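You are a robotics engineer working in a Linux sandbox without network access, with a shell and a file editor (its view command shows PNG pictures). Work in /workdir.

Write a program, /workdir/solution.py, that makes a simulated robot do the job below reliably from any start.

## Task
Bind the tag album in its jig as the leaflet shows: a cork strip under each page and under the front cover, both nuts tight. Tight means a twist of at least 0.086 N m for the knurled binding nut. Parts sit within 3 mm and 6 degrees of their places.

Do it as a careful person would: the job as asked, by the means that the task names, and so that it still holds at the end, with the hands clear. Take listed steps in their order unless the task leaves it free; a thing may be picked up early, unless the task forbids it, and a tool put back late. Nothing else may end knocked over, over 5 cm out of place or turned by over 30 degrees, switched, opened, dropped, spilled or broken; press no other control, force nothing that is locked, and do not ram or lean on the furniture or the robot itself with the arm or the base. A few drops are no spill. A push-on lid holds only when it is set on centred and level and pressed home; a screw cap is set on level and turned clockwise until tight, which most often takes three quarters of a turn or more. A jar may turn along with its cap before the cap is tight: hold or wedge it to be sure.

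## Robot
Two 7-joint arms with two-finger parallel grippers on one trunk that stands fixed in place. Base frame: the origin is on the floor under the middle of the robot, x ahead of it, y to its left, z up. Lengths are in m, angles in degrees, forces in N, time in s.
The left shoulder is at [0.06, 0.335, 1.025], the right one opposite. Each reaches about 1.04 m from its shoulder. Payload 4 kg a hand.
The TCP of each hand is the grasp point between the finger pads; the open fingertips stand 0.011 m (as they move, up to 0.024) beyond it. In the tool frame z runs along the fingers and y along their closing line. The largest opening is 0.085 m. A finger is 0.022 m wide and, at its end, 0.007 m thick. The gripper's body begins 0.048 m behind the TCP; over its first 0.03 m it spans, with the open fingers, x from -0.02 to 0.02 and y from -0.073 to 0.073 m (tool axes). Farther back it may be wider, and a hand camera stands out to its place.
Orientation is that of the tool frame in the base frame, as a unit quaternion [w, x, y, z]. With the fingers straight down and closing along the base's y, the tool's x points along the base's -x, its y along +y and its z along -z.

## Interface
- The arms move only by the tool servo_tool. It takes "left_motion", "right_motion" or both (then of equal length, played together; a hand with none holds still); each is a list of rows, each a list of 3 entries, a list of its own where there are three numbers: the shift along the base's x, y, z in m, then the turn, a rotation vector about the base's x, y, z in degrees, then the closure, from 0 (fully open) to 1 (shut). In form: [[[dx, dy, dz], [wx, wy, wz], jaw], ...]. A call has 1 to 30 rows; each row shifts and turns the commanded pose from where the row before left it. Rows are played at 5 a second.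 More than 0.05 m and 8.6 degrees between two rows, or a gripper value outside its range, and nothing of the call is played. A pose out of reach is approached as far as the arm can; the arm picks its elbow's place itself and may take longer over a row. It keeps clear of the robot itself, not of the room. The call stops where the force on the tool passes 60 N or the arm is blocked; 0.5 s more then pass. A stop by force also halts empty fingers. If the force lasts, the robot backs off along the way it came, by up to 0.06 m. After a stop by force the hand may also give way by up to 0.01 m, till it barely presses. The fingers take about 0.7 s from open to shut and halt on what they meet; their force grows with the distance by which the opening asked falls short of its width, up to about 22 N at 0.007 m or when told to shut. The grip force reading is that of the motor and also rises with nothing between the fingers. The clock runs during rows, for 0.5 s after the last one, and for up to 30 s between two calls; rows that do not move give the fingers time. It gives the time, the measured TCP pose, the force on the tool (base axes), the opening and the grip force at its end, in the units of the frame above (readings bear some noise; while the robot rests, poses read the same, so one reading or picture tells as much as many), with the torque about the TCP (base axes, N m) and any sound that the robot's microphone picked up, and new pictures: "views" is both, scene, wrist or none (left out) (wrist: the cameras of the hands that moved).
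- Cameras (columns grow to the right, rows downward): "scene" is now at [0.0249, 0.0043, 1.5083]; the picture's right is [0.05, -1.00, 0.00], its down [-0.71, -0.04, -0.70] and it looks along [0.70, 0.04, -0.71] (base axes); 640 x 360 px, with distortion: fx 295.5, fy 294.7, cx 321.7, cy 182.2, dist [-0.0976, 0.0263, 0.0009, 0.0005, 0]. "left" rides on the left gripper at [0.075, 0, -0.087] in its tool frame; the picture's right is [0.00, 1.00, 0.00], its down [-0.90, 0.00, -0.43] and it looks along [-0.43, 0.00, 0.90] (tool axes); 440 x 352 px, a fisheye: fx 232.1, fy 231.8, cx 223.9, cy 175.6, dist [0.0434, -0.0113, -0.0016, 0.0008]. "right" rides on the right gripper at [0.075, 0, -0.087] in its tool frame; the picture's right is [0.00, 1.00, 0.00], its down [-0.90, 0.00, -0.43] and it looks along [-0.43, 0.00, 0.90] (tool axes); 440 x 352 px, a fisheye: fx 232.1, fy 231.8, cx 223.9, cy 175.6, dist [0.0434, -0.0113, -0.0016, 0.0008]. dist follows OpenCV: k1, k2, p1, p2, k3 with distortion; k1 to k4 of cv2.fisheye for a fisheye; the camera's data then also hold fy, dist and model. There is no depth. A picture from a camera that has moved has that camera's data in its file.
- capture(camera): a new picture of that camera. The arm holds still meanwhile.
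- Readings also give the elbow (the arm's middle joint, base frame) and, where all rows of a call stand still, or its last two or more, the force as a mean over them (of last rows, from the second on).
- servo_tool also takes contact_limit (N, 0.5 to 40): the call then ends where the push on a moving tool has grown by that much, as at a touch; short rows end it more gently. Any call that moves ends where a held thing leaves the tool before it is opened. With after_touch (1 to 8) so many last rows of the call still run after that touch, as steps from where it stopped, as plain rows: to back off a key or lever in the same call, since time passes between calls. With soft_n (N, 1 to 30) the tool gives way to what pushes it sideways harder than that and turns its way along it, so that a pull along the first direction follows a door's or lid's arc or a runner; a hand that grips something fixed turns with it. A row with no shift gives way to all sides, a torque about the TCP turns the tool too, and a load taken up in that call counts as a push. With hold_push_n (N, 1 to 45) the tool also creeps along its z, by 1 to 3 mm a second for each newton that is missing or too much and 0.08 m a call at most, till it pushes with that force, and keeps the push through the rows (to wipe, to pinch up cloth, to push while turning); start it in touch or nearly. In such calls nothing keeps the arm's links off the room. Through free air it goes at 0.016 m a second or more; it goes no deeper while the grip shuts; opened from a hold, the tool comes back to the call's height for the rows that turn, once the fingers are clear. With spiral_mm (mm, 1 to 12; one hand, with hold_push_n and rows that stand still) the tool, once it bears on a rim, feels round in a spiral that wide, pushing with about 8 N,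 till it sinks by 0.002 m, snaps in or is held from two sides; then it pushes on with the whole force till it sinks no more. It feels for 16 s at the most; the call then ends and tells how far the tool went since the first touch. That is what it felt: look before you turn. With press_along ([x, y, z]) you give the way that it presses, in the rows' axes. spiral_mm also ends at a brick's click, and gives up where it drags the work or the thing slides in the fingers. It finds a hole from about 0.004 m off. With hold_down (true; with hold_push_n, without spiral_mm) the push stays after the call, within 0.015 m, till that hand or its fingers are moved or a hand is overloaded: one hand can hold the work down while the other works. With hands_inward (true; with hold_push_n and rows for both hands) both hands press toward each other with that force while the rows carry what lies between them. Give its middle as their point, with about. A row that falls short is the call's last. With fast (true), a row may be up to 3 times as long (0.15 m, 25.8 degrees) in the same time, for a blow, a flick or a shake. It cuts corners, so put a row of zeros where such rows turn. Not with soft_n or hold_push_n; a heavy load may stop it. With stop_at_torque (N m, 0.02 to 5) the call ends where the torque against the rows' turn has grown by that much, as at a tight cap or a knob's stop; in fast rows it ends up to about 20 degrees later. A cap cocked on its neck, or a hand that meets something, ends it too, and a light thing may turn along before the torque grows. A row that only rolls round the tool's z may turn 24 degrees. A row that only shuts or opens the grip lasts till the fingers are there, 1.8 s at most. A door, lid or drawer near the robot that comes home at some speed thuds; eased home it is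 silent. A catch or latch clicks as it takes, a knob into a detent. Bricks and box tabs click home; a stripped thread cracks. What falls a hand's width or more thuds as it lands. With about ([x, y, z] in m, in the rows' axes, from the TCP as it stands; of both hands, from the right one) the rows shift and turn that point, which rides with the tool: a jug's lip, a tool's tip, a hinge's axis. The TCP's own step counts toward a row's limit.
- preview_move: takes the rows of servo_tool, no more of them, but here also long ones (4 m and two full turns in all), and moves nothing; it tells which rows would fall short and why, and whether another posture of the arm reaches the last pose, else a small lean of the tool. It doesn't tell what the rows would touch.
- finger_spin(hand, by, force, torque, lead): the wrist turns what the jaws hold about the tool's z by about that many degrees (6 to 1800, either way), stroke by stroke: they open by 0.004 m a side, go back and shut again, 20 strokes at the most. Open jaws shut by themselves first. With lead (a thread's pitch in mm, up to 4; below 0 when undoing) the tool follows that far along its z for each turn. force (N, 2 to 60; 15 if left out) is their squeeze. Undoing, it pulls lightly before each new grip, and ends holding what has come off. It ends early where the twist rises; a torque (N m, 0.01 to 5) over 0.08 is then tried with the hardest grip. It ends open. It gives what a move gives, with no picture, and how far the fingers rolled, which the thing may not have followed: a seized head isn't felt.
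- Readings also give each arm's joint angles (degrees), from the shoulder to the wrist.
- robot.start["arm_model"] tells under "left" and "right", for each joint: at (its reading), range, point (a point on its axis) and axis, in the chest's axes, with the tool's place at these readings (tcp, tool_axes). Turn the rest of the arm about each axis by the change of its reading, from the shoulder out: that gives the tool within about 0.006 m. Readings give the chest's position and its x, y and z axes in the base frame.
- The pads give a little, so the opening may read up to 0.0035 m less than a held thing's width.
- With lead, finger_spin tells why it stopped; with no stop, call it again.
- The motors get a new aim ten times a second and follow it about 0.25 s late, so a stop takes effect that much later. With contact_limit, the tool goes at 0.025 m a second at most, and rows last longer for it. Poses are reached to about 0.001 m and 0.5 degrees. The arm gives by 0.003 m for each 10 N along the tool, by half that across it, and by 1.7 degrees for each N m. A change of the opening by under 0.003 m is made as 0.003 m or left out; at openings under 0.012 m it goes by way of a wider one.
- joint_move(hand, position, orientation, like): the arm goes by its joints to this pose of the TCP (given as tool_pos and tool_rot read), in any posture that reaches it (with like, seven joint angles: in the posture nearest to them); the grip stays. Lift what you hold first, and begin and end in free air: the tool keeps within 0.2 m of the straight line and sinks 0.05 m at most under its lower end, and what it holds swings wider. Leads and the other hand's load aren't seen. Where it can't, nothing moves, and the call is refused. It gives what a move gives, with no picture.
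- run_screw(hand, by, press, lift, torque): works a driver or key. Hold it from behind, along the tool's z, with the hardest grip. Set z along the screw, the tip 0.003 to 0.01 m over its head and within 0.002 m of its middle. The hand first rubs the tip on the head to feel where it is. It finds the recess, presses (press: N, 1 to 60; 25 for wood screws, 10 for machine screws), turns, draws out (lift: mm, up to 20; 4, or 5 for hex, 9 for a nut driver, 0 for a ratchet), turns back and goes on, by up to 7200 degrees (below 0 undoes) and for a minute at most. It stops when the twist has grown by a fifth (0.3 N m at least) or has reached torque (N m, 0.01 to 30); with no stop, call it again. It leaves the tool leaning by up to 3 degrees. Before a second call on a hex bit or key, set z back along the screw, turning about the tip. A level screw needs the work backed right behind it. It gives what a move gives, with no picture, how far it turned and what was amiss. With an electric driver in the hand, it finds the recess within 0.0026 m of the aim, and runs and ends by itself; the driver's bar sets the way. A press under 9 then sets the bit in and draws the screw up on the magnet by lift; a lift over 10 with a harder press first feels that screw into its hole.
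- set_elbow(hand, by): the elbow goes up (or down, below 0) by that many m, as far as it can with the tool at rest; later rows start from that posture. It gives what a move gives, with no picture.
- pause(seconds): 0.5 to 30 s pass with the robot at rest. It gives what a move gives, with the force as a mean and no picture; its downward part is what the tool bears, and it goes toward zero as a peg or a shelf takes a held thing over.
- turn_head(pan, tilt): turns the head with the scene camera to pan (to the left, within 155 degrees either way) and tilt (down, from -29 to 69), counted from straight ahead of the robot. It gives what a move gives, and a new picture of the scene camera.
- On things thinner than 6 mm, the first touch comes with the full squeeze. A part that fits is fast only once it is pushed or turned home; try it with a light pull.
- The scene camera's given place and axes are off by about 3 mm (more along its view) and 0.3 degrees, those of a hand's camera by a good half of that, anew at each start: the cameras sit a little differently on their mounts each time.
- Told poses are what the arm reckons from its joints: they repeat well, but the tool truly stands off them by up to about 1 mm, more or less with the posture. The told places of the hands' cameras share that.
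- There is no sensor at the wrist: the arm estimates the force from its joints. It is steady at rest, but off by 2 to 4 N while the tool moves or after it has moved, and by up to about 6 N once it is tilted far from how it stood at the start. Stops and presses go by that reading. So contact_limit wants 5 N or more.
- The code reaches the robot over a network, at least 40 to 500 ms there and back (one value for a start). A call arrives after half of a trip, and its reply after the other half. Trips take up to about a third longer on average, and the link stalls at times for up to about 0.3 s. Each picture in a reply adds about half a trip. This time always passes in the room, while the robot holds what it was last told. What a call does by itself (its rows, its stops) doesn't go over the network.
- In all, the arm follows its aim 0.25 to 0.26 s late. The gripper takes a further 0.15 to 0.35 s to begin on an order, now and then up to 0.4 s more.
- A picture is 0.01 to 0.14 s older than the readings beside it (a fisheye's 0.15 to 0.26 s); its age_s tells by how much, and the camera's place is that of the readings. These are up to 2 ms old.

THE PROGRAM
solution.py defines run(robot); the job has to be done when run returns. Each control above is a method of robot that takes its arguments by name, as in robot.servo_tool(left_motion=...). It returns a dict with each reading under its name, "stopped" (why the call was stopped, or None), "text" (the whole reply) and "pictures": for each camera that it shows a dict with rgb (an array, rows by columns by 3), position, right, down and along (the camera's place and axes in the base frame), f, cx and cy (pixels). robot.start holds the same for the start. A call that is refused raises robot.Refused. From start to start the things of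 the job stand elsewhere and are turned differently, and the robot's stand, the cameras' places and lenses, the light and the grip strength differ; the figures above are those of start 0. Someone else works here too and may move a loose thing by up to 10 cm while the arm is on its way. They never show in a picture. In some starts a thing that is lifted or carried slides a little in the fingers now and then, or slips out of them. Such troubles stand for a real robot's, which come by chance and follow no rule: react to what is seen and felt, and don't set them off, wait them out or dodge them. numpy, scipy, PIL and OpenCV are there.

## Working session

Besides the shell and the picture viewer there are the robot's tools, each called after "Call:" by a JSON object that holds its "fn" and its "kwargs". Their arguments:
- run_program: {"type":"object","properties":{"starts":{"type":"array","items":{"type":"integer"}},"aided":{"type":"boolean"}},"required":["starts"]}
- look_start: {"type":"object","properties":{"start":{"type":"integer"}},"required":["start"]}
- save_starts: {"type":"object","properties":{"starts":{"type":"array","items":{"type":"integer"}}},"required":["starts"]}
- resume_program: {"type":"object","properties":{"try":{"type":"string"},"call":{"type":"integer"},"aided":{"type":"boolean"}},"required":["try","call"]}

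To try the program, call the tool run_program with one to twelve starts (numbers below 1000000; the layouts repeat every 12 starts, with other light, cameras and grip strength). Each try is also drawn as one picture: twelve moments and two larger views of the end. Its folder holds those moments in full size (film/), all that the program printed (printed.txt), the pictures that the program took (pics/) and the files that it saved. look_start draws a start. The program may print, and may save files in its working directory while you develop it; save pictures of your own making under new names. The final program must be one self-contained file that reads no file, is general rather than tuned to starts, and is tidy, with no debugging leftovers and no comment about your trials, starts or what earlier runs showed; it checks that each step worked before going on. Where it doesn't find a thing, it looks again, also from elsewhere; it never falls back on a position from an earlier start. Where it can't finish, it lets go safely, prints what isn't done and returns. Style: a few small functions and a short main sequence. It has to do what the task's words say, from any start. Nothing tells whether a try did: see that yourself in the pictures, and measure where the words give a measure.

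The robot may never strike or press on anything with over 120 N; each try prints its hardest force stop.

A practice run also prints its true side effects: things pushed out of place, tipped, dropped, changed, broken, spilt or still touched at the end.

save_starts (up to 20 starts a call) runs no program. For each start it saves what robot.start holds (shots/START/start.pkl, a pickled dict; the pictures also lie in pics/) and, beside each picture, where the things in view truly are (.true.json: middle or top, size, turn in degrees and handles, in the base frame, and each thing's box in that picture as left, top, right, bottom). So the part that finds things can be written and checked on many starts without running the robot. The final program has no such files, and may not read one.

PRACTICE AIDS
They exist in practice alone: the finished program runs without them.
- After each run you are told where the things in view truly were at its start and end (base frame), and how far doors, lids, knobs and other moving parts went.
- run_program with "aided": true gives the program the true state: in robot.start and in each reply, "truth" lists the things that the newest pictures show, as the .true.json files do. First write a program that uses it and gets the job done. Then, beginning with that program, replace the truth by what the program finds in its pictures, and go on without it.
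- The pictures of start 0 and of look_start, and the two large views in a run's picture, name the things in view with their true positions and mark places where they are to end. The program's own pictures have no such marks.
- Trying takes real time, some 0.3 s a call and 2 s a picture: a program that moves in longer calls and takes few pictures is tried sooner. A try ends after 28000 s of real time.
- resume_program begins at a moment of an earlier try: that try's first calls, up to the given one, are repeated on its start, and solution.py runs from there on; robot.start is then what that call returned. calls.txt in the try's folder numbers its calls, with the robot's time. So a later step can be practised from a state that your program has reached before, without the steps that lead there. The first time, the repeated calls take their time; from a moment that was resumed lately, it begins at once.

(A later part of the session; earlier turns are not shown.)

View /tmp/cap.png

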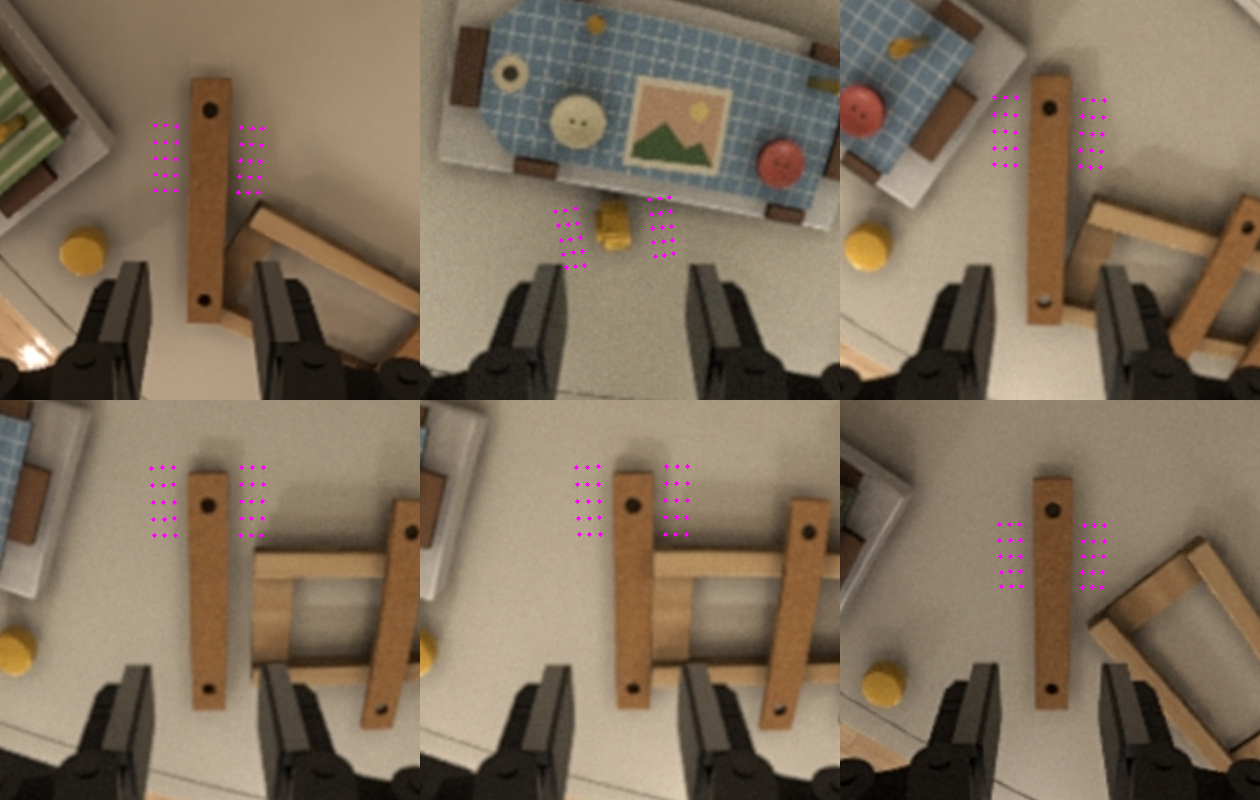

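```bash
cd /workdir && cp -r src dev/src_v5 && wc -l src/*.py && cat src/a_vision.py
```

```text
  438 src/a_vision.py
  205 src/b_arm.py
  205 src/c_bench.py
  558 src/d_job.py
 1406 total
"""Bind the tag album in its jig.

Poses are 4 x 4 matrices along the base's axes, in metres, with heights counted from the
work top. The frame of a part lies in the middle of its underside, with x along its length.
Drawings of parts are in millimetres.
"""
from contextlib import suppress
from itertools import product

import cv2
import numpy as np
from scipy.ndimage import gaussian_filter1d
from scipy.optimize import differential_evolution
from scipy.spatial.transform import Rotation

MM = 0.001


# ---------------------------------------------------------------- geometry

def turn(x=0.0, y=0.0, z=0.0):
    frame = np.eye(4)
    frame[:3, :3] = cv2.Rodrigues(np.radians([x, y, z]))[0]
    return frame


def pose(x=0.0, y=0.0, z=0.0, yaw=0.0):
    frame = turn(z=yaw)
    frame[:3, 3] = x, y, z
    return frame


def rotation_vector(frame):
    return Rotation.from_matrix(frame[:3, :3]).as_rotvec(degrees=True)


def moved(frame, shift, rotation):
    """The pose shifted, and turned about its own origin, along and about the base's axes."""
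    result = turn(*rotation) @ frame
    result[:3, 3] = frame[:3, 3] + shift
    return result


def mix(a, b, share):
    """The pose that lies this share of the way from a to b."""
    return moved(a, share * (b - a)[:3, 3], share * rotation_vector(b @ np.linalg.inv(a)))


def between(start, end, count=6):
    return [mix(start, end, share) for share in np.linspace(0, 1, count)]


def raised(frame, by):
    return pose(z=by) @ frame


def level(frame, z):
    return pose(frame[0, 3], frame[1, 3], z, heading(frame))


def place(frame, points):
    return np.asarray(points) @ frame[:3, :3].T + frame[:3, 3]


def heading(frame):
    return np.degrees(np.arctan2(-frame[0, 1], frame[1, 1]))


def tilt(frame):
    return np.degrees(np.arccos(min(1.0, abs(frame[2, 2]))))


def wrap(angle, period=360):
    return (angle + period / 2) % period - period / 2


def apart(a, b):
    return np.hypot(*(a[:2, 3] - b[:2, 3]))


def box(x0, y0, x1, y1):
    return [(x1, y1), (x0, y1), (x0, y0), (x1, y0)]


def circle(x, y, radius):
    angles = np.linspace(0, 2 * np.pi, max(16, int(4 * radius)), endpoint=False)
    return np.c_[x + radius * np.cos(angles), y + radius * np.sin(angles)]


def ring(radius):
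    return np.pad(circle(0, 0, radius), ((0, 0), (0, 1))) * MM


def edge_points(polygon, height):
    """Points along a counter-clockwise polygon, each with its outward normal."""
    corners, rows = np.array(polygon, float), []
    for start, end in zip(corners, np.roll(corners, -1, axis=0)):
        length = np.linalg.norm(end - start)
        along = (end - start) / length
        steps = np.linspace(1.5, length - 1.5, int(length / 1.5)) if length > 5 else [length / 2]
        rows += [[*(start + along * s) * MM, height * MM, along[1], -along[0], 0] for s in steps]
    return np.array(rows)


# ---------------------------------------------------------------- the parts

class Shape:
    """A flat part: its outline, the marks on its top, and the tint of what lies between them.

    A tint is (log red/green, log blue/green), counted from the tint of the work top.
    """

    def __init__(self, name, outline, height, tint, marks=(), period=360, spread=(0.06, 0.08)):
        self.name, self.tint, self.spread, self.period = name, tint, spread, period
        self.outline, self.marks = np.array(outline, float), [np.array(m, float) for m in marks]
        self.height = height * MM
        self.length, self.width = np.ptp(self.outline, axis=0) * MM
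        self.narrowest = min(self.length, self.width)
        self.edges = np.vstack([edge_points(p, height) for p in [outline, *marks]])
        self.rim = np.arange(len(self.edges)) < len(edge_points(outline, height))

    def stencil(self, yaw, cell):
        """Weights that reward the part's tint inside the outline and punish it just outside."""
        half = int((np.hypot(self.length, self.width) / 2 + 8 * MM) / cell)
        to_cells = pose(yaw=yaw)[:2, :2].T * MM / cell

        def filled(polygons):
            canvas = np.zeros((2 * half + 1, 2 * half + 1), np.uint8)
            for polygon in polygons:
                corners = np.round((polygon @ to_cells + half) * 16).astype(np.int32)
                cv2.fillPoly(canvas, [corners], 1, shift=4)
            return canvas

        body = filled([self.outline])
        inside = body & ~filled(self.marks)
        outside = cv2.dilate(body, np.ones((3, 3), np.uint8), iterations=round(5 * MM / cell)) & ~inside
        return (inside / inside.sum() - outside / outside.sum()).astype(np.float32)


TAG = [(65, 28), (-53, 28), (-65, 16), (-65, -16), (-53, -28), (65, -28)]
POSTS = [(-30, 20), (50, 20)]
HOLES = [circle(x, y, 3) for x, y in POSTS]
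EYELET = [circle(-56, 0, 6.2), circle(-56, 0, 2.55)]
PHOTO = [[(20.9, 9.6), (-13.0, 7.3), (-11.4, -24.6), (23.4, -22.4)],
         [(-9.0, -21.7), (20.4, -19.3), (14.2, -11.3), (9.2, -14.4), (0.2, -6.7), (-9.2, -16.6)]]
LABEL = [box(-20.2, -20.1, 40, 2)]

BACK = Shape('back cover', TAG, 3, (-0.20, 0.17), EYELET + PHOTO, spread=(0.09, 0.09))
GREEN = Shape('green page', TAG, 3, (-0.16, -0.16), HOLES + EYELET + PHOTO, spread=(0.07, 0.08))
PINK = Shape('pink page', TAG, 3, (0.20, 0.07), HOLES + EYELET + PHOTO)
FRONT = Shape('front cover', TAG, 3, (0.18, -0.32), HOLES + EYELET + LABEL)
STRIP = Shape('cork strip', box(-52, -7.5, 52, 7.5), 5, (0.24, -0.35),
              [circle(-40, 0, 3), circle(40, 0, 3)], period=180)

BRASS, BRASS_SPREAD = (0.19, -0.78), (0.09, 0.2)
NUT = Shape('nut', circle(0, 0, 10), 13, BRASS, period=1, spread=BRASS_SPREAD)
UPTURNED = Shape('upturned nut', circle(0, 0, 10), 13, BRASS, period=1, spread=BRASS_SPREAD)
LYING = Shape('lying nut', box(-5, -10, 8, 10), 20, BRASS, spread=BRASS_SPREAD)
NUT_DRUMS = ((9.6, 3.5, 12.5), (6.2, 0.3, 3.5))     # head and collar: radius, from, to
NUTS = {NUT: pose(),                       # how the nut's body stands in the frame of each stance
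        UPTURNED: pose(z=13 * MM) @ turn(y=180),
        LYING: pose(8 * MM, 0, 10 * MM) @ turn(y=-90)}


class Part:
    """A loose part: the pose in which it was last seen, and the close look at it there, if there was one."""

    def __init__(self, shape, frame):
        self.shape, self.frame, self.view = shape, frame, None

    @property
    def kind(self):
        return NUT if self.shape in NUTS else self.shape

    def rim(self, frame=None):
        """Points round its underside."""
        return place(self.frame if frame is None else frame, self.shape.edges[self.shape.rim, :3] * [1, 1, 0])


# ---------------------------------------------------------------- seeing

def tints(rgb):
    smooth = cv2.GaussianBlur(rgb.astype(np.float32), (0, 0), 1.2) + 4
    return np.log(smooth[..., [0, 2]] / smooth[..., [1]])


def commonest_tint(rgb):
    """The tint of the work top, in a picture whose upper half it mostly fills."""
    samples = tints(rgb)[50:170, 40:-40].reshape(-1, 2)
    tint = np.median(samples, axis=0)
    for radius in (0.1, 0.05, 0.03):
        distances = np.linalg.norm(samples - tint, axis=1)
        tint = np.median(samples[distances <= max(radius, np.median(distances) / 2)], axis=0)
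    return tint


class View:
    """A picture of a hand camera, with the means to look up places of the room in it."""

    def __init__(self, picture, origin, tool, gap, neutral):
        self.picture, self.origin, self.tool, self.gap = picture, origin, tool, gap
        self.tints = tints(picture['rgb']) - neutral
        self.strangeness = np.linalg.norm(self.tints, axis=-1).astype(np.float32)
        balanced = cv2.GaussianBlur(picture['rgb'] / np.exp([neutral[0], 0, neutral[1]]), (0, 0), 0.6)
        self.colours = (balanced @ np.transpose([[0.3, 0.5, 0.2], [2.5, -2.5, 0], [0, -2.5, 2.5]])).astype(np.float32)
        self.axes = np.array([picture['right'], picture['down'], picture['along']])

    def project(self, points):
        x, y, z = np.moveaxis((points - self.origin) @ self.axes.T, -1, 0)
        radius = np.hypot(x, y) + 1e-12
        angle = np.arctan2(radius, z)
        scale = angle * np.polyval([*self.picture['dist'][::-1], 1], angle ** 2) / radius
        return np.stack([self.picture['f'] * scale * x + self.picture['cx'],
                         self.picture['fy'] * scale * y + self.picture['cy']], axis=-1)

    def sample(self, image, points):
        pixels = self.project(points).astype(np.float32)
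        return cv2.remap(image, pixels[..., 0], pixels[..., 1], cv2.INTER_CUBIC,
                         borderMode=cv2.BORDER_REPLICATE)

    def sees(self, points):
        """Which points lie inside the picture and are not hidden by the hand."""
        middle = np.array(self.colours.shape[1::-1]) / 2
        pixels = self.project(points) - middle
        seen = (np.abs(pixels) < middle - 4).all(-1) & (np.linalg.norm(pixels, axis=-1) < 240)
        to_tool = np.linalg.inv(self.tool)
        eye = place(to_tool, self.origin)
        rays = place(to_tool, points) - eye
        for x, z, y in ((0.012, fingertip(self.gap) + MM, self.gap / 2 - MM),
                        (-0.012, fingertip(self.gap) + MM, self.gap / 2 - MM),
                        (0.02, -0.025, self.gap / 4), (0.02, -0.045, 0)):
            share = (x - eye[0]) / np.minimum(rays[..., 0], -1e-9)
            crossing = eye + share[..., None] * rays
            seen &= ~((share < 1.02) & (crossing[..., 2] < z) & (np.abs(crossing[..., 1]) > y))
        return seen

    def at_height(self, frame, z):
        """The level pose at this height that lies on the same line of sight."""
        ray = frame[:3, 3] - self.origin
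        return pose(*self.origin + ray * (z - self.origin[2]) / ray[2], heading(frame))

    def likeness(self, shape):
        return np.exp(-0.5 * (((self.tints - shape.tint) / shape.spread) ** 2).sum(-1)).astype(np.float32)

    def tinted(self, shape, points):
        """How much the points in view have the shape's tint, from 0 to 1."""
        seen = self.sees(points)
        return (self.sample(self.likeness(shape), points[None])[0] * seen).sum() / max(1, seen.sum())

    def cluttered(self, points):
        """Which points show something on the work top, taken to be about as high as the rests."""
        points = np.maximum(points, [-np.inf, -np.inf, 7 * MM])
        return (self.sample(self.strangeness, points[None])[0] > 0.2) & self.sees(points)

    def bare(self, grid):
        """Which points of a grid show nothing but the plain work top."""
        grey = np.log(cv2.GaussianBlur(self.colours[..., 0], (0, 0), 0.8) + 4)
        plain = (self.strangeness < 0.08) & (np.hypot(*np.gradient(grey)) < 0.025)
        return self.sample(plain.astype(np.float32), grid) > 0.5


def fingertip(gap):
    """How far the fingertips stand beyond the TCP at this opening."""
    return np.interp(gap, [0, 0.0125, 0.0343, 0.0554, 0.0683, 0.085],
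                     [0.0235, 0.0238, 0.0226, 0.0194, 0.0163, 0.0107])


def plan(centre, half, z, cell):
    """A level grid of points round a centre; its columns run along x, its rows along y."""
    xs, ys = (np.arange(-h, h + cell / 2, cell) + c for c, h in zip(centre, half))
    return np.stack([*np.meshgrid(xs, ys), np.full((len(ys), len(xs)), z)], axis=-1)


def sightings(view, shape, centre, half, z, cell=1.5 * MM):
    """Rough poses at which the shape may lie at about this height, the likeliest first."""
    grid = plan(centre, np.add(half, shape.length / 2 + 10 * MM), z + shape.height, cell)
    tinted = view.sample(view.likeness(shape), grid) * view.sees(grid)
    yaws = np.arange(0, shape.period, 4)
    scores = np.array([cv2.filter2D(tinted, -1, shape.stencil(yaw, cell), borderType=cv2.BORDER_CONSTANT)
                       for yaw in yaws])
    best = scores.max(0) * (np.abs(grid[..., :2] - centre) <= half).all(-1)
    found = []
    while best.max() > 0.22 and len(found) < 6:
        row, column = np.unravel_index(best.argmax(), best.shape)
        found.append(pose(*grid[row, column, :2], z, yaws[scores[:, row, column].argmax()]))
        cv2.circle(best, (int(column), int(row)), int(0.9 * shape.width / cell), 0, -1)
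    return found


def silhouette(view, shape, frame):
    """The shape's edge points; where a side wall faces the camera, its foot takes the top's place."""
    points, normals = shape.edges[:, :3].copy(), shape.edges[:, 3:]
    eye = place(np.linalg.inv(frame), view.origin)
    points[shape.rim & (((eye - points) * normals).sum(1) > 0), 2] = 0
    return points, normals


def nearest_edges(view, points, normals, reach):
    """For each point, the place of the clearest edge along its normal, and that edge's contrast."""
    steps = np.arange(-reach - MM, reach + MM, 0.1 * MM)
    colours = view.sample(view.colours, points[:, None] + steps[:, None] * normals[:, None])
    slopes = np.linalg.norm(gaussian_filter1d(colours, 2.5, axis=1, order=1), axis=2)
    peaks = (slopes >= np.roll(slopes, 1, 1)) & (slopes >= np.roll(slopes, -1, 1)) & (np.abs(steps) <= reach)
    weighted = peaks * slopes * np.exp(-(steps / reach) ** 2)
    chosen = weighted.argmax(1)
    rows = np.arange(len(points))
    contrast = (peaks * slopes / (colours[..., 0] + 20))[rows, chosen] * 10
    return points + steps[chosen, None] * normals, contrast


def nudged(frame, step):
    return frame @ pose(*step[:3] * MM) @ turn(*step[3:])


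def fit(view, shape, guess, slack, reaches=(3.5, 2.0, 1.2, 1.0)):
    """Lay the shape's edges on those of the picture.

    The slack tells how far the guess may be off (mm along, then degrees about its axes).
    Gives the pose and the share of the edge points in view that met an edge, with those
    that face along the shape counting as much as those that face across it.
    """
    step = np.zeros(6)
    for reach in reaches:
        frame = nudged(guess, step)
        points, normals = silhouette(view, shape, frame)
        seen = view.sees(place(frame, points))
        if seen.mean() < 0.4:
            return guess, 0.0
        endwise = np.abs(normals[seen, 0]) > 0.7
        points, normals = points[seen], normals[seen] @ frame[:3, :3].T
        world = place(frame, points)
        edges, contrast = nearest_edges(view, world, normals, reach * MM)
        along = view.project(world + np.cross(frame[:3, 2], normals) * 0.1 * MM) - view.project(world)
        across = along[:, ::-1] * [1, -1] / np.linalg.norm(along, axis=1, keepdims=True)
        targets, clear = view.project(edges), contrast > 0.04

        def misses(trial):
            return ((view.project(place(nudged(guess, trial), points)) - targets) * across).sum(1)

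        slopes = np.array([misses(step + 0.01 * axis) - misses(step) for axis in np.eye(6)]).T / 0.01
        prior = np.diag(1 / np.square(slack))
        for width in np.array([1.0, 0.7, 0.5, 0.4, 0.4]) * reach:
            miss = misses(step)
            weighted = slopes.T * (clear / (1 + (miss / width) ** 2) ** 2)
            step = step - np.linalg.solve(weighted @ slopes + prior, weighted @ miss + prior @ step)
    met = clear & (np.abs(misses(step)) < 0.8)
    return nudged(guess, step), np.mean([met[group].sum() / max(1, group.sum()) for group in (endwise, ~endwise)])


def best_fit(view, shape, guesses, slack):
    """The best of the fits from several guesses, or None if the shape is not there."""
    frame, share = max((fit(view, shape, guess, slack) for guess in guesses), key=lambda result: result[1])
    inside = shape.edges[shape.rim, :3] - 4 * MM * shape.edges[shape.rim, 3:]
    return frame if share > 0.7 and view.tinted(shape, place(frame, inside)) > 0.25 else None


def around(frame):
    return [frame @ pose(x * MM, y * MM) for x, y in ((0, 0), (-2.5, 0), (2.5, 0), (0, -1.5), (0, 1.5))]


def overlap(shape, a, b):
    x, y, _ = np.abs(place(np.linalg.inv(a), b[:3, 3]))
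    return x < 0.9 * shape.length and y < 0.9 * shape.width


def slanted(view, shape, guess):
    """The pose near a guess, at any height and slant, whose outline takes in the most of the shape's tint."""
    outline = silhouette(view, shape, guess)[0][shape.rim][::2]
    filled = cv2.erode(cv2.dilate(view.likeness(shape), np.ones((15, 15))), np.ones((13, 13)))
    row_sums = np.cumsum(filled - 0.3, axis=1)

    def frame_at(step):
        return nudged(view.at_height(guess, step[2] * MM), step * [1, 1, 0, 1, 1, 1])

    def cost(step):
        points = place(frame_at(step), outline)
        rows = view.project(points)[:, 1]
        taken_in = view.sample(row_sums, points[None])[0] @ (np.roll(rows, 1) - np.roll(rows, -1))
        sunk = max(0, -points[:, 2].min())
        return -taken_in * (1 - 10 * sunk - np.hypot(*step[3:5]) / 2000)

    roll = 1 if shape is STRIP else 35
    limits = [(-30, 30), (-15, 15), (0, 58), (-roll, roll), (-35, 35), (-20, 20)]
    return frame_at(differential_evolution(cost, limits, seed=0, popsize=10, tol=0.002, polish=False).x)


def match_card(view, shape, guess, any_slant):
    """The page or strip that lies near a guess, or None."""
    guesses, slack = around(guess), np.array([5, 5, 5, 1 if shape is STRIP else 3, 3, 5])
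    if any_slant:
        guess = slanted(view, shape, guess)
        guesses, slack = around(guess) + around(guess @ pose(yaw=180)), 2 * slack
    frame = best_fit(view, shape, guesses, slack)
    return None if frame is None else Part(shape, frame)


def nut_image(view, body, grid):
    """How far each cell of a level grid is hidden from the camera by a nut with its body in this pose."""
    mask = np.zeros(grid.shape[:2], np.uint8)
    for radius, *heights in NUT_DRUMS:
        rays = place(body, [(x * MM, y * MM, z * MM) for x, y in circle(0, 0, radius) for z in heights]) - view.origin
        spots = view.origin + rays * (grid[0, 0, 2] - view.origin[2]) / rays[:, 2:]
        cells = (spots - grid[0, 0])[:, :2] / (grid[1, 1] - grid[0, 0])[:2]
        cv2.fillConvexPoly(mask, cv2.convexHull(np.round(cells * 16).astype(np.int32)), 1, shift=4)
    return cv2.GaussianBlur(mask.astype(np.float32), (0, 0), 3)


def match_nut(view, spot, cell=0.4 * MM):
    """The nut that lies near a spot, in the stance whose outline matches best, or None."""
    grid, patch = (plan(spot[:2, 3], (half, half), spot[2, 3] + 8 * MM, cell) for half in (0.016, 0.024))
    yellow = -view.sample(view.tints[..., 1].astype(np.float32), patch)

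    def match(shape, yaw=0):
        image = nut_image(view, pose(*spot[:3, 3], yaw) @ NUTS[shape], grid)
        _, score, _, corner = cv2.minMaxLoc(cv2.matchTemplate(yellow, image, cv2.TM_CCOEFF_NORMED))
        return score, Part(shape, pose(*spot[:3, 3] + patch[corner[::-1]] - grid[0, 0], yaw))

    def grey(nut, radius):
        return view.sample(view.colours[..., 0], place(nut.frame @ NUTS[UPTURNED], [ring(radius)])).mean()

    score, nut = match(UPTURNED)
    shows_hole = grey(nut, 1) < 0.5 * grey(nut, 4.5)
    if not shows_hole:
        score, nut = match(NUT)
        lying = max((match(LYING, yaw) for yaw in range(0, 360, 6)), key=lambda result: result[0])
        if lying[0] > score + 0.025:
            score, nut = lying
    return nut if score > 0.8 else None


def locate(view, shape, centre, half, z, any_slant=False):
    """All parts of this kind that lie near a centre, at about this height."""
    found = []
    for guess in sightings(view, shape, centre, half, z):
        if not any(overlap(shape, part.frame, guess) for part in found):
            part = match_nut(view, guess) if shape is NUT else match_card(view, shape, guess, any_slant)
            found += [] if part is None else [part]
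    return found
```

```bash
cd /workdir && cat src/b_arm.py src/c_bench.py
```

```text
# ---------------------------------------------------------------- the arms

REACH = 0.724            # from the shoulder to the wrist, a little short of the stretched arm
HAND_LENGTH = 0.3095     # from the wrist to the TCP
CAMERA = (0.075, 0, -0.087)     # its place in the tool
USUAL_TOP = 0.8          # where the search for the work top begins


class Trouble(Exception):
    """A step did not work."""


def hand(frame, lean=0.0):
    """The tool pose that points down on a frame and closes along its y, leaning toward its camera."""
    return frame @ np.diag([-1.0, 1.0, -1.0, 1.0]) @ turn(y=lean)


def backed(tool, by):
    return tool @ pose(z=-by)


def jaw_for(gap):
    return float(np.clip(1 - gap / 0.085, 0, 1))


class Arm:
    """One arm with its gripper and its camera."""

    def __init__(self, robot, name):
        self.robot, self.name, self.reading = robot, name, robot.start
        self.side = 1 if name == 'left' else -1
        self.top, self.jaw = USUAL_TOP, 0.0
        self.camera_offset, self.neutral = np.zeros(3), None
        self.aim = self.tool     # the commanded pose; the measured one scatters round it
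        self.load = None         # while it holds a part: that part, and its pose in the tool

    def call(self, control, **arguments):
        """Run a control; gives the reason if it was stopped."""
        try:
            self.reading = getattr(self.robot, control)(**arguments)
        except self.robot.Refused as refusal:
            raise Trouble(f'{control} was refused: {refusal}')
        return self.reading['stopped']

    @property
    def gap(self):
        return self.reading[f'{self.name}_finger_gap']

    @property
    def tool(self):
        frame = pose(*self.reading[f'{self.name}_tool_pos'])
        frame[:3, :3] = Rotation.from_quat(np.roll(self.reading[f'{self.name}_tool_rot'], -1)).as_matrix()
        return raised(frame, -self.top)

    @property
    def shoulder(self):
        return np.array([0.06, 0.335 * self.side, 1.025 - self.top])

    def correct_top(self, rise):
        self.top += rise
        self.aim = raised(self.aim, -rise)

    def stretch(self, tool):
        return np.linalg.norm(backed(tool, HAND_LENGTH)[:3, 3] - self.shoulder)

    def roll(self, tool):
        """How far the wrist stands from one end of its turn for this pose, 0 to 360 degrees."""
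        x, y, _ = backed(tool, HAND_LENGTH)[:3, 3] - self.shoulder
        return self.side * (heading(tool) - np.degrees(np.arctan2(y, x))) % 360

    def reaches(self, tool):
        """Whether the arm can take this pose without swinging its elbow out to the wall on the left."""
        at_wall = self.name == 'left' and tool[1, 2] < -0.35
        return self.stretch(tool) <= REACH + 0.006 and 25 < self.roll(tool) < 335 and not at_wall

    def within_reach(self, tool):
        """The pose, drawn level toward the shoulder as far as is needed."""
        way = self.shoulder[:2] - tool[:2, 3]
        for _ in range(200):
            if self.stretch(tool) <= REACH:
                break
            tool = pose(*way / np.linalg.norm(way) * 2 * MM) @ tool
        return tool

    def leaned(self, tool):
        """The pose, tilted about the TCP toward the shoulder as far as is needed."""
        x, y = self.shoulder[:2] - tool[:2, 3]
        axis = np.array([-y, x, 0]) @ tool[:3, :3] / np.hypot(x, y)
        lean = next((lean for lean in range(25) if self.stretch(tool @ turn(*axis * lean)) <= REACH), 25)
        return self.within_reach(tool @ turn(*axis * lean))

    def path_to(self, goal, step):
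        """Poses along the straight line, rolling the way round that the wrist can go."""
        start = self.aim
        roll = 180 - self.reading[f'{self.name}_joint angles'][6]
        roll += wrap(self.roll(start) - roll)
        axis = np.cross(start[:3, 2], goal[:3, 2])
        lean = np.degrees(axis / np.sinc(np.arctan2(np.linalg.norm(axis), start[:3, 2] @ goal[:3, 2]) / np.pi))
        spin = rotation_vector(np.linalg.inv(turn(*lean) @ start) @ goal)[2]
        spin += 360 * round((self.side * (roll - self.roll(goal)) - spin) / 360)
        shift = goal[:3, 3] - start[:3, 3]
        count = int(max(np.linalg.norm(shift) / step, np.hypot(spin, np.linalg.norm(lean)) / 8)) + 1
        return [moved(start @ turn(z=spin * share), shift * share, lean * share)
                for share in np.arange(1, count + 1) / count]

    def follow(self, path, **options):
        """Go through these poses, in rows of whole tenths of a millimetre; gives the reason if it was stopped."""
        rows, now = [], self.aim
        for frame in path:
            shift = np.round((frame - now)[:3, 3], 4)
            rotation = np.round(rotation_vector(frame @ np.linalg.inv(now)), 2)
            rows.append([shift.tolist(), rotation.tolist(), self.jaw])
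            now = moved(now, shift, rotation)
        for first in range(0, len(rows), 30):
            stopped = self.call('servo_tool', **{f'{self.name}_motion': rows[first:first + 30]}, **options)
            if stopped:
                break
        self.aim = self.tool if stopped else now
        if self.load and ('left the tool' in (stopped or '') or self.gap < self.load[0].shape.narrowest - 4 * MM):
            (part, _), self.load = self.load, None
            raise Trouble(f'the {part.shape.name} slipped out of the fingers')
        return stopped

    def move(self, goal, step=0.04, gap=None):
        if gap is not None:
            self.jaw = jaw_for(gap)
        stopped = self.follow(self.path_to(goal, step))
        miss = np.linalg.norm((self.tool - goal)[:3, 3])
        self.aim = mix(self.aim, self.tool, 1 if miss > 3 * MM else 0.1)
        if stopped or miss > 8 * MM:
            raise Trouble(f'the {self.name} hand did not arrive: {stopped or "it fell short"}')

    def feel(self, goal, step=0.003, force=6):
        """Move gently; tells whether something was met on the way."""
        return bool(self.follow(self.path_to(goal, step), contact_limit=force))

    def rub(self, tool, radius):
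        """Sweep a star round a pose while sinking from just under it, to bring holes over posts."""
        corners = [self.aim]
        for corner in range(8):
            x, y, _ = pose(yaw=90 + 154 * corner)[:3, 0] * radius * (corner < 7)
            corners.append(tool @ pose(x, y, (0.6 + 0.12 * corner) * MM))
        self.follow([frame for start, end in zip(corners, corners[1:]) for frame in between(start, end, 4)[1:]])

    def work_down(self, tool_at, height, floor, goal, rubs=(1.5, 2, 2.5, 3)):
        """Lower a part toward a floor, rubbing ever wider while it is held up above a goal; gives its height.

        tool_at(z) is the tool pose that goes with the part at height z, and height() measures the part.
        """
        for radius in (*rubs, None):
            self.feel(tool_at(floor), step=1.5 * MM, force=5)
            z = height()
            if z < goal or radius is None:
                return z
            self.rub(tool_at(z), radius * MM)

    def grip(self, gap):
        self.jaw = jaw_for(gap)
        self.follow([self.aim])

    def look(self):
        self.call('pause', seconds=0.5)
        picture = self.robot.capture(camera=self.name)['pictures'][self.name]
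        if self.neutral is None:
            self.neutral = commonest_tint(picture['rgb'])
        origin = picture['position'] - np.array([0, 0, self.top]) + self.tool[:3, :3] @ self.camera_offset
        return View(picture, origin, self.tool, self.gap, self.neutral)

    def touch(self, spot):
        """The height at which the shut fingertips meet what lies at about this spot."""
        tool = raised(hand(spot), fingertip(0))
        self.move(raised(tool, 0.02), gap=0)
        self.move(raised(tool, 0.01))
        heights = []
        while len(heights) < 2 or abs(heights[-1] - heights[-2]) > 0.7 * MM:
            if len(heights) > 5 or not self.feel(raised(tool, -0.012), step=1.2 * MM):
                raise Trouble('the fingertips found no firm surface')
            heights.append(self.tool[2, 3] - fingertip(0))
            self.move(raised(self.aim, 4 * MM))
        return heights[-1] + 0.7 * MM

    def unfold(self):
        """Go to the posture from which the whole bench is worked: elbow up, wrist free to turn."""
        tool = hand(pose(0.45, 0.33 * self.side, 1.03, 90 * self.side))
        orientation = np.roll(Rotation.from_matrix(tool[:3, :3]).as_quat(), 1)
        self.call('joint_move', hand=self.name, position=tool[:3, 3].tolist(),
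                  orientation=orientation.tolist(), like=[-10, 15, -10, 90, 3, 75, 85])
        self.aim = self.tool

    def lift(self, by, step=0.04):
        self.move(self.within_reach(raised(self.aim, by)), step)

    def rise(self, height=0.095):
        """Bring the fingertips above the posts."""
        if self.aim[2, 3] < height - 5 * MM:
            self.lift(height - self.aim[2, 3])

    def stand_aside(self):
        """Make room for the other arm."""
        tool = hand(pose(0.56, 0.3 * self.side, 0.13, 200 * self.side))
        if apart(self.tool, tool) > 0.02:
            self.rise()
            self.move(tool)


# ---------------------------------------------------------------- the bench

JIG_LENGTH, JIG_WIDTH, JIG_HEIGHT = 0.16, 0.072, 0.017
JIG_YAW = -90            # the eyelets point to the robot's left
POST_SHOULDER, POST_TIP = 0.0425, 0.052
OVER_JIG, OVER_RESTS, OVER_GROUND = POST_TIP + 0.016, 0.026, 0.01     # heights at which parts are carried
VIEW, HOVER = POST_TIP + 0.03, POST_TIP + 0.036     # heights of the TCP for a close look at the pile, at a part
REST_HEIGHT = 0.010
LAYERS = (BACK, STRIP, GREEN, STRIP, PINK, STRIP, FRONT)
CELL = 2 * MM
GRID = plan((0.68, 0.02), (0.24, 0.5), 0, CELL)


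def footprint(frame, length, width):
    local = np.abs(place(np.linalg.inv(level(frame, 0)), GRID))
    return (local[..., 0] <= length / 2) & (local[..., 1] <= width / 2)


def room_in(free):
    """For each cell its distance from the nearest taken one; below zero inside taken ground."""
    inner, outer = (cv2.distanceTransform(mask.astype(np.uint8), cv2.DIST_L2, 5) for mask in (free, ~free))
    return (inner - outer) * CELL


def room_at(room, points):
    cells = np.round((np.asarray(points)[..., :2] - GRID[0, 0, :2]) / CELL).astype(int)
    return room[np.clip(cells[..., 1], 0, room.shape[0] - 1), np.clip(cells[..., 0], 0, room.shape[1] - 1)]


class Bench:
    """What is known of the work top: the jig, the pile in it, the loose parts, the free ground."""

    def __init__(self, robot):
        self.left, self.right = self.arms = Arm(robot, 'left'), Arm(robot, 'right')
        self.pile = [(BACK, JIG_HEIGHT)]
        self.jig = self.home = self.spot = self.free = None
        self.loose = []
        self.fastened = set()     # the posts whose nuts are tight
        self.berth = None         # the place on its rest from which the next layer was taken

    def use(self, arm):
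        """Give the bench to one arm."""
        (self.right if arm is self.left else self.left).stand_aside()
        arm.rise()
        return arm

    @property
    def pile_top(self):
        shape, z = self.pile[-1]
        return z + shape.height

    @property
    def top_page(self):
        return [layer for layer in self.pile if layer[0] is not STRIP][-1]

    def seat(self, shape, z, jig=None):
        """Where a page or a strip lies on the posts at this height."""
        x, y = np.mean(POSTS, axis=0) * MM if shape is STRIP else (0, 0)
        return (self.jig if jig is None else jig) @ pose(x, y, z)

    def post(self, index, z, jig=None):
        return (self.jig if jig is None else jig) @ pose(*np.multiply(POSTS[index], MM), z)

    def overview(self, arm, y, back=0.13):
        x = 0.72 if self.home is None else self.home[0, 3]
        arm.move(hand(pose(x - back, y, 0.2, 180), lean=15), gap=0.085)
        return arm.look()

    def find_jig(self):
        """Find the back cover, and from its size the height of the work top."""
        for arm, y, back in ((self.left, 0.04, 0.13), (self.right, -0.1, 0.2), (self.left, 0.25, 0.08)):
            view = self.overview(self.use(arm), y, back)
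            for rise in sorted(np.arange(-0.12, 0.1, 0.015), key=abs):
                for cover in locate(view, BACK, view.origin[:2], (0.2, 0.25), JIG_HEIGHT + rise):
                    for each in self.arms:
                        each.correct_top(cover.frame[2, 3] - JIG_HEIGHT)
                    self.jig = self.home = level(cover.frame, 0)
                    return
        raise Trouble('the jig with the back cover was not found')

    def survey(self, shift=0.0):
        """Look over the whole top for the jig, the loose parts and the free ground."""
        views = []
        for arm in self.arms:
            self.use(arm)
            views += [self.overview(arm, arm.side * (y + shift), 0.13 + shift) for y in (0.05, 0.27)]
        page, z = self.top_page
        for view in views[::2]:
            for found in locate(view, page, view.origin[:2], (0.18, 0.25), z):
                self.jig = level(found.frame, 0) if apart(found.frame, self.jig) > 0.008 else self.jig
        self.loose = []
        for kind in (FRONT, GREEN, PINK, STRIP, NUT):
            if kind in self.to_come:
                self.list_parts(views, kind)
        self.map_ground(views)

    def list_parts(self, views, kind):
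        """List the loose parts of a kind: those that lie flat, and while some are missing, those that lie askew."""
        for view in views:
            for part in locate(view, kind, view.origin[:2], (0.18, 0.19), 0 if kind is NUT else 7 * MM):
                if not self.on_jig(view.at_height(part.frame, self.pile_top)):
                    self.remember(view, part)
        for view in views:
            for z in (self.pile_top,) if kind is NUT else (7 * MM, 25 * MM, 45 * MM):
                if self.lacks(kind):
                    for part in locate(view, kind, view.origin[:2], (0.18, 0.19), z, any_slant=True):
                        if kind is not NUT or self.on_jig(part.frame):
                            self.remember(view, part)

    @property
    def to_come(self):
        return LAYERS[len(self.pile):] + (NUT,) * (len(POSTS) - len(self.fastened))

    def lacks(self, kind):
        return sum(part.kind is kind for part in self.loose) < self.to_come.count(kind)

    def over_jig(self, points, margin=0.0):
        local = np.abs(place(np.linalg.inv(self.jig), points))
        return (local[..., 0] < JIG_LENGTH / 2 + margin) & (local[..., 1] < JIG_WIDTH / 2 + margin)

    def on_jig(self, frame, margin=0.0):
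        return bool(self.over_jig(frame[:3, 3], margin))

    def from_posts(self, points):
        """How near each point is to a post, seen from above."""
        return np.minimum(*(np.linalg.norm(points[..., :2] - self.post(index, 0)[:2, 3], axis=-1) for index in (0, 1)))

    def obstructed(self, part, points):
        """How many of these points beside a part the fingertips could not go down to."""
        blocked = (self.from_posts(points) < 9 * MM) | (self.over_jig(points) & (points[:, 2] < self.pile_top - 4 * MM))
        if part.view is not None:
            blocked |= part.view.cluttered(points) & (points[:, 2] < REST_HEIGHT - 3 * MM)
        return blocked.sum()

    def remember(self, view, part):
        """List a loose part, unless it is known, or only a print on the leaflet or a piece of something else."""
        ahead, aside = part.frame[:2, 3] - self.home[:2, 3]
        if ahead > 0.06 and abs(aside) < 0.3:
            return
        if part.kind is NUT:
            button = view.tinted(GREEN, place(part.frame, ring(14))) > 0.2
            if button or self.from_posts(part.frame[:3, 3]) < 0.01:
                return
        if not any(overlap(known.kind, known.frame, part.frame) for known in self.loose
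                   if known.kind is part.kind or (known.kind, part.kind) == (FRONT, STRIP)):
            self.loose.append(Part(part.kind, part.frame))

    def map_ground(self, views):
        distances = [np.where(view.sees(GRID), np.linalg.norm(GRID - view.origin, axis=-1), 9) for view in views]
        bare = np.choose(np.argmin(distances, axis=0), [view.bare(GRID) for view in views])
        bare &= np.min(distances, axis=0) < 9
        disc = cv2.getStructuringElement(cv2.MORPH_ELLIPSE, (11, 11))
        patches = cv2.connectedComponents(cv2.erode(bare.astype(np.uint8), disc))[1]
        beside_jig = patches[footprint(self.jig, JIG_LENGTH + 0.1, JIG_WIDTH + 0.05) & (patches > 0)]
        self.free = cv2.dilate(np.isin(patches, beside_jig).astype(np.uint8), disc) > 0
        for part in self.loose:
            self.free |= footprint(part.frame, 0.05, 0.05) & (part.kind is NUT)
        self.free |= footprint(self.jig, JIG_LENGTH + 0.035, JIG_WIDTH + 0.03)

    def ground(self, but=None):
        """The free ground, less the jig and the loose parts with the room that fingers need beside them."""
        free = self.free & ~footprint(self.jig, JIG_LENGTH, JIG_WIDTH)
        for part in self.loose:
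            if part is not but:
                free &= ~footprint(part.frame, part.kind.length, part.kind.width)
                free &= ~footprint(part.frame, 0.022, part.kind.width + (0 if part.kind is NUT else 0.03))
        return free

    def track(self):
        """The ground that the jig and the fingers on it pass over between its places."""
        stations = between(self.jig, self.spot) + between(self.spot, self.home)
        return np.any([footprint(frame, JIG_LENGTH + 0.01, JIG_WIDTH + 0.04) for frame in stations], axis=0)

    def in_the_way(self):
        """The loose parts that lie on the jig or on its track."""
        room = room_in(~self.track())
        return [part for part in self.loose if room_at(room, part.rim()).min() < 2 * MM]

    def free_spot(self, arm, near, radius, part=None):
        """The place nearest to a pose with this much room, in reach of an arm; for a part, off the track."""
        room = room_in(self.ground() if part is None else self.ground(but=part) & ~self.track())
        cost = np.linalg.norm(GRID[..., :2] - near[:2, 3], axis=-1) + 20 * np.maximum(0, radius - room)
        cost[np.linalg.norm(GRID + [0, 0, HAND_LENGTH + 0.06] - arm.shoulder, axis=-1) > REACH] = np.inf
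        best = np.unravel_index(cost.argmin(), cost.shape)
        if room[best] < 0.55 * radius:
            raise Trouble('there is no free ground in reach')
        return pose(*GRID[best], heading(near))

    def choose_spot(self):
        """A place for the jig near its home where both hands can stand upright over the posts."""
        room = room_in(self.free)
        rim = edge_points(np.array(box(-JIG_LENGTH, -JIG_WIDTH, JIG_LENGTH, JIG_WIDTH)) / 2 / MM, 0)[::4, :3]

        def cost(spot):
            work = ((self.left, self.seat(FRONT, VIEW, spot)), (self.left, self.post(0, VIEW, spot)),
                    (self.right, self.seat(STRIP, VIEW, spot)), (self.right, self.post(1, VIEW, spot)))
            stretch = max(arm.stretch(hand(frame)) for arm, frame in work)
            tight = min(room_at(room, place(frame, rim)).min() for frame in between(self.jig, spot, 4)[1:])
            return (apart(spot, self.home) + 2 * max(0, stretch - REACH + 0.02)
                    + 50 * max(0, stretch - REACH + 0.005) + 10 * max(0, 0.005 - tight))

        spots = plan(self.home[:2, 3] - [0.07, 0], (0.08, 0.06), 0, 4 * MM).reshape(-1, 3)
        self.spot = min((pose(*point, JIG_YAW) for point in spots), key=cost)
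```

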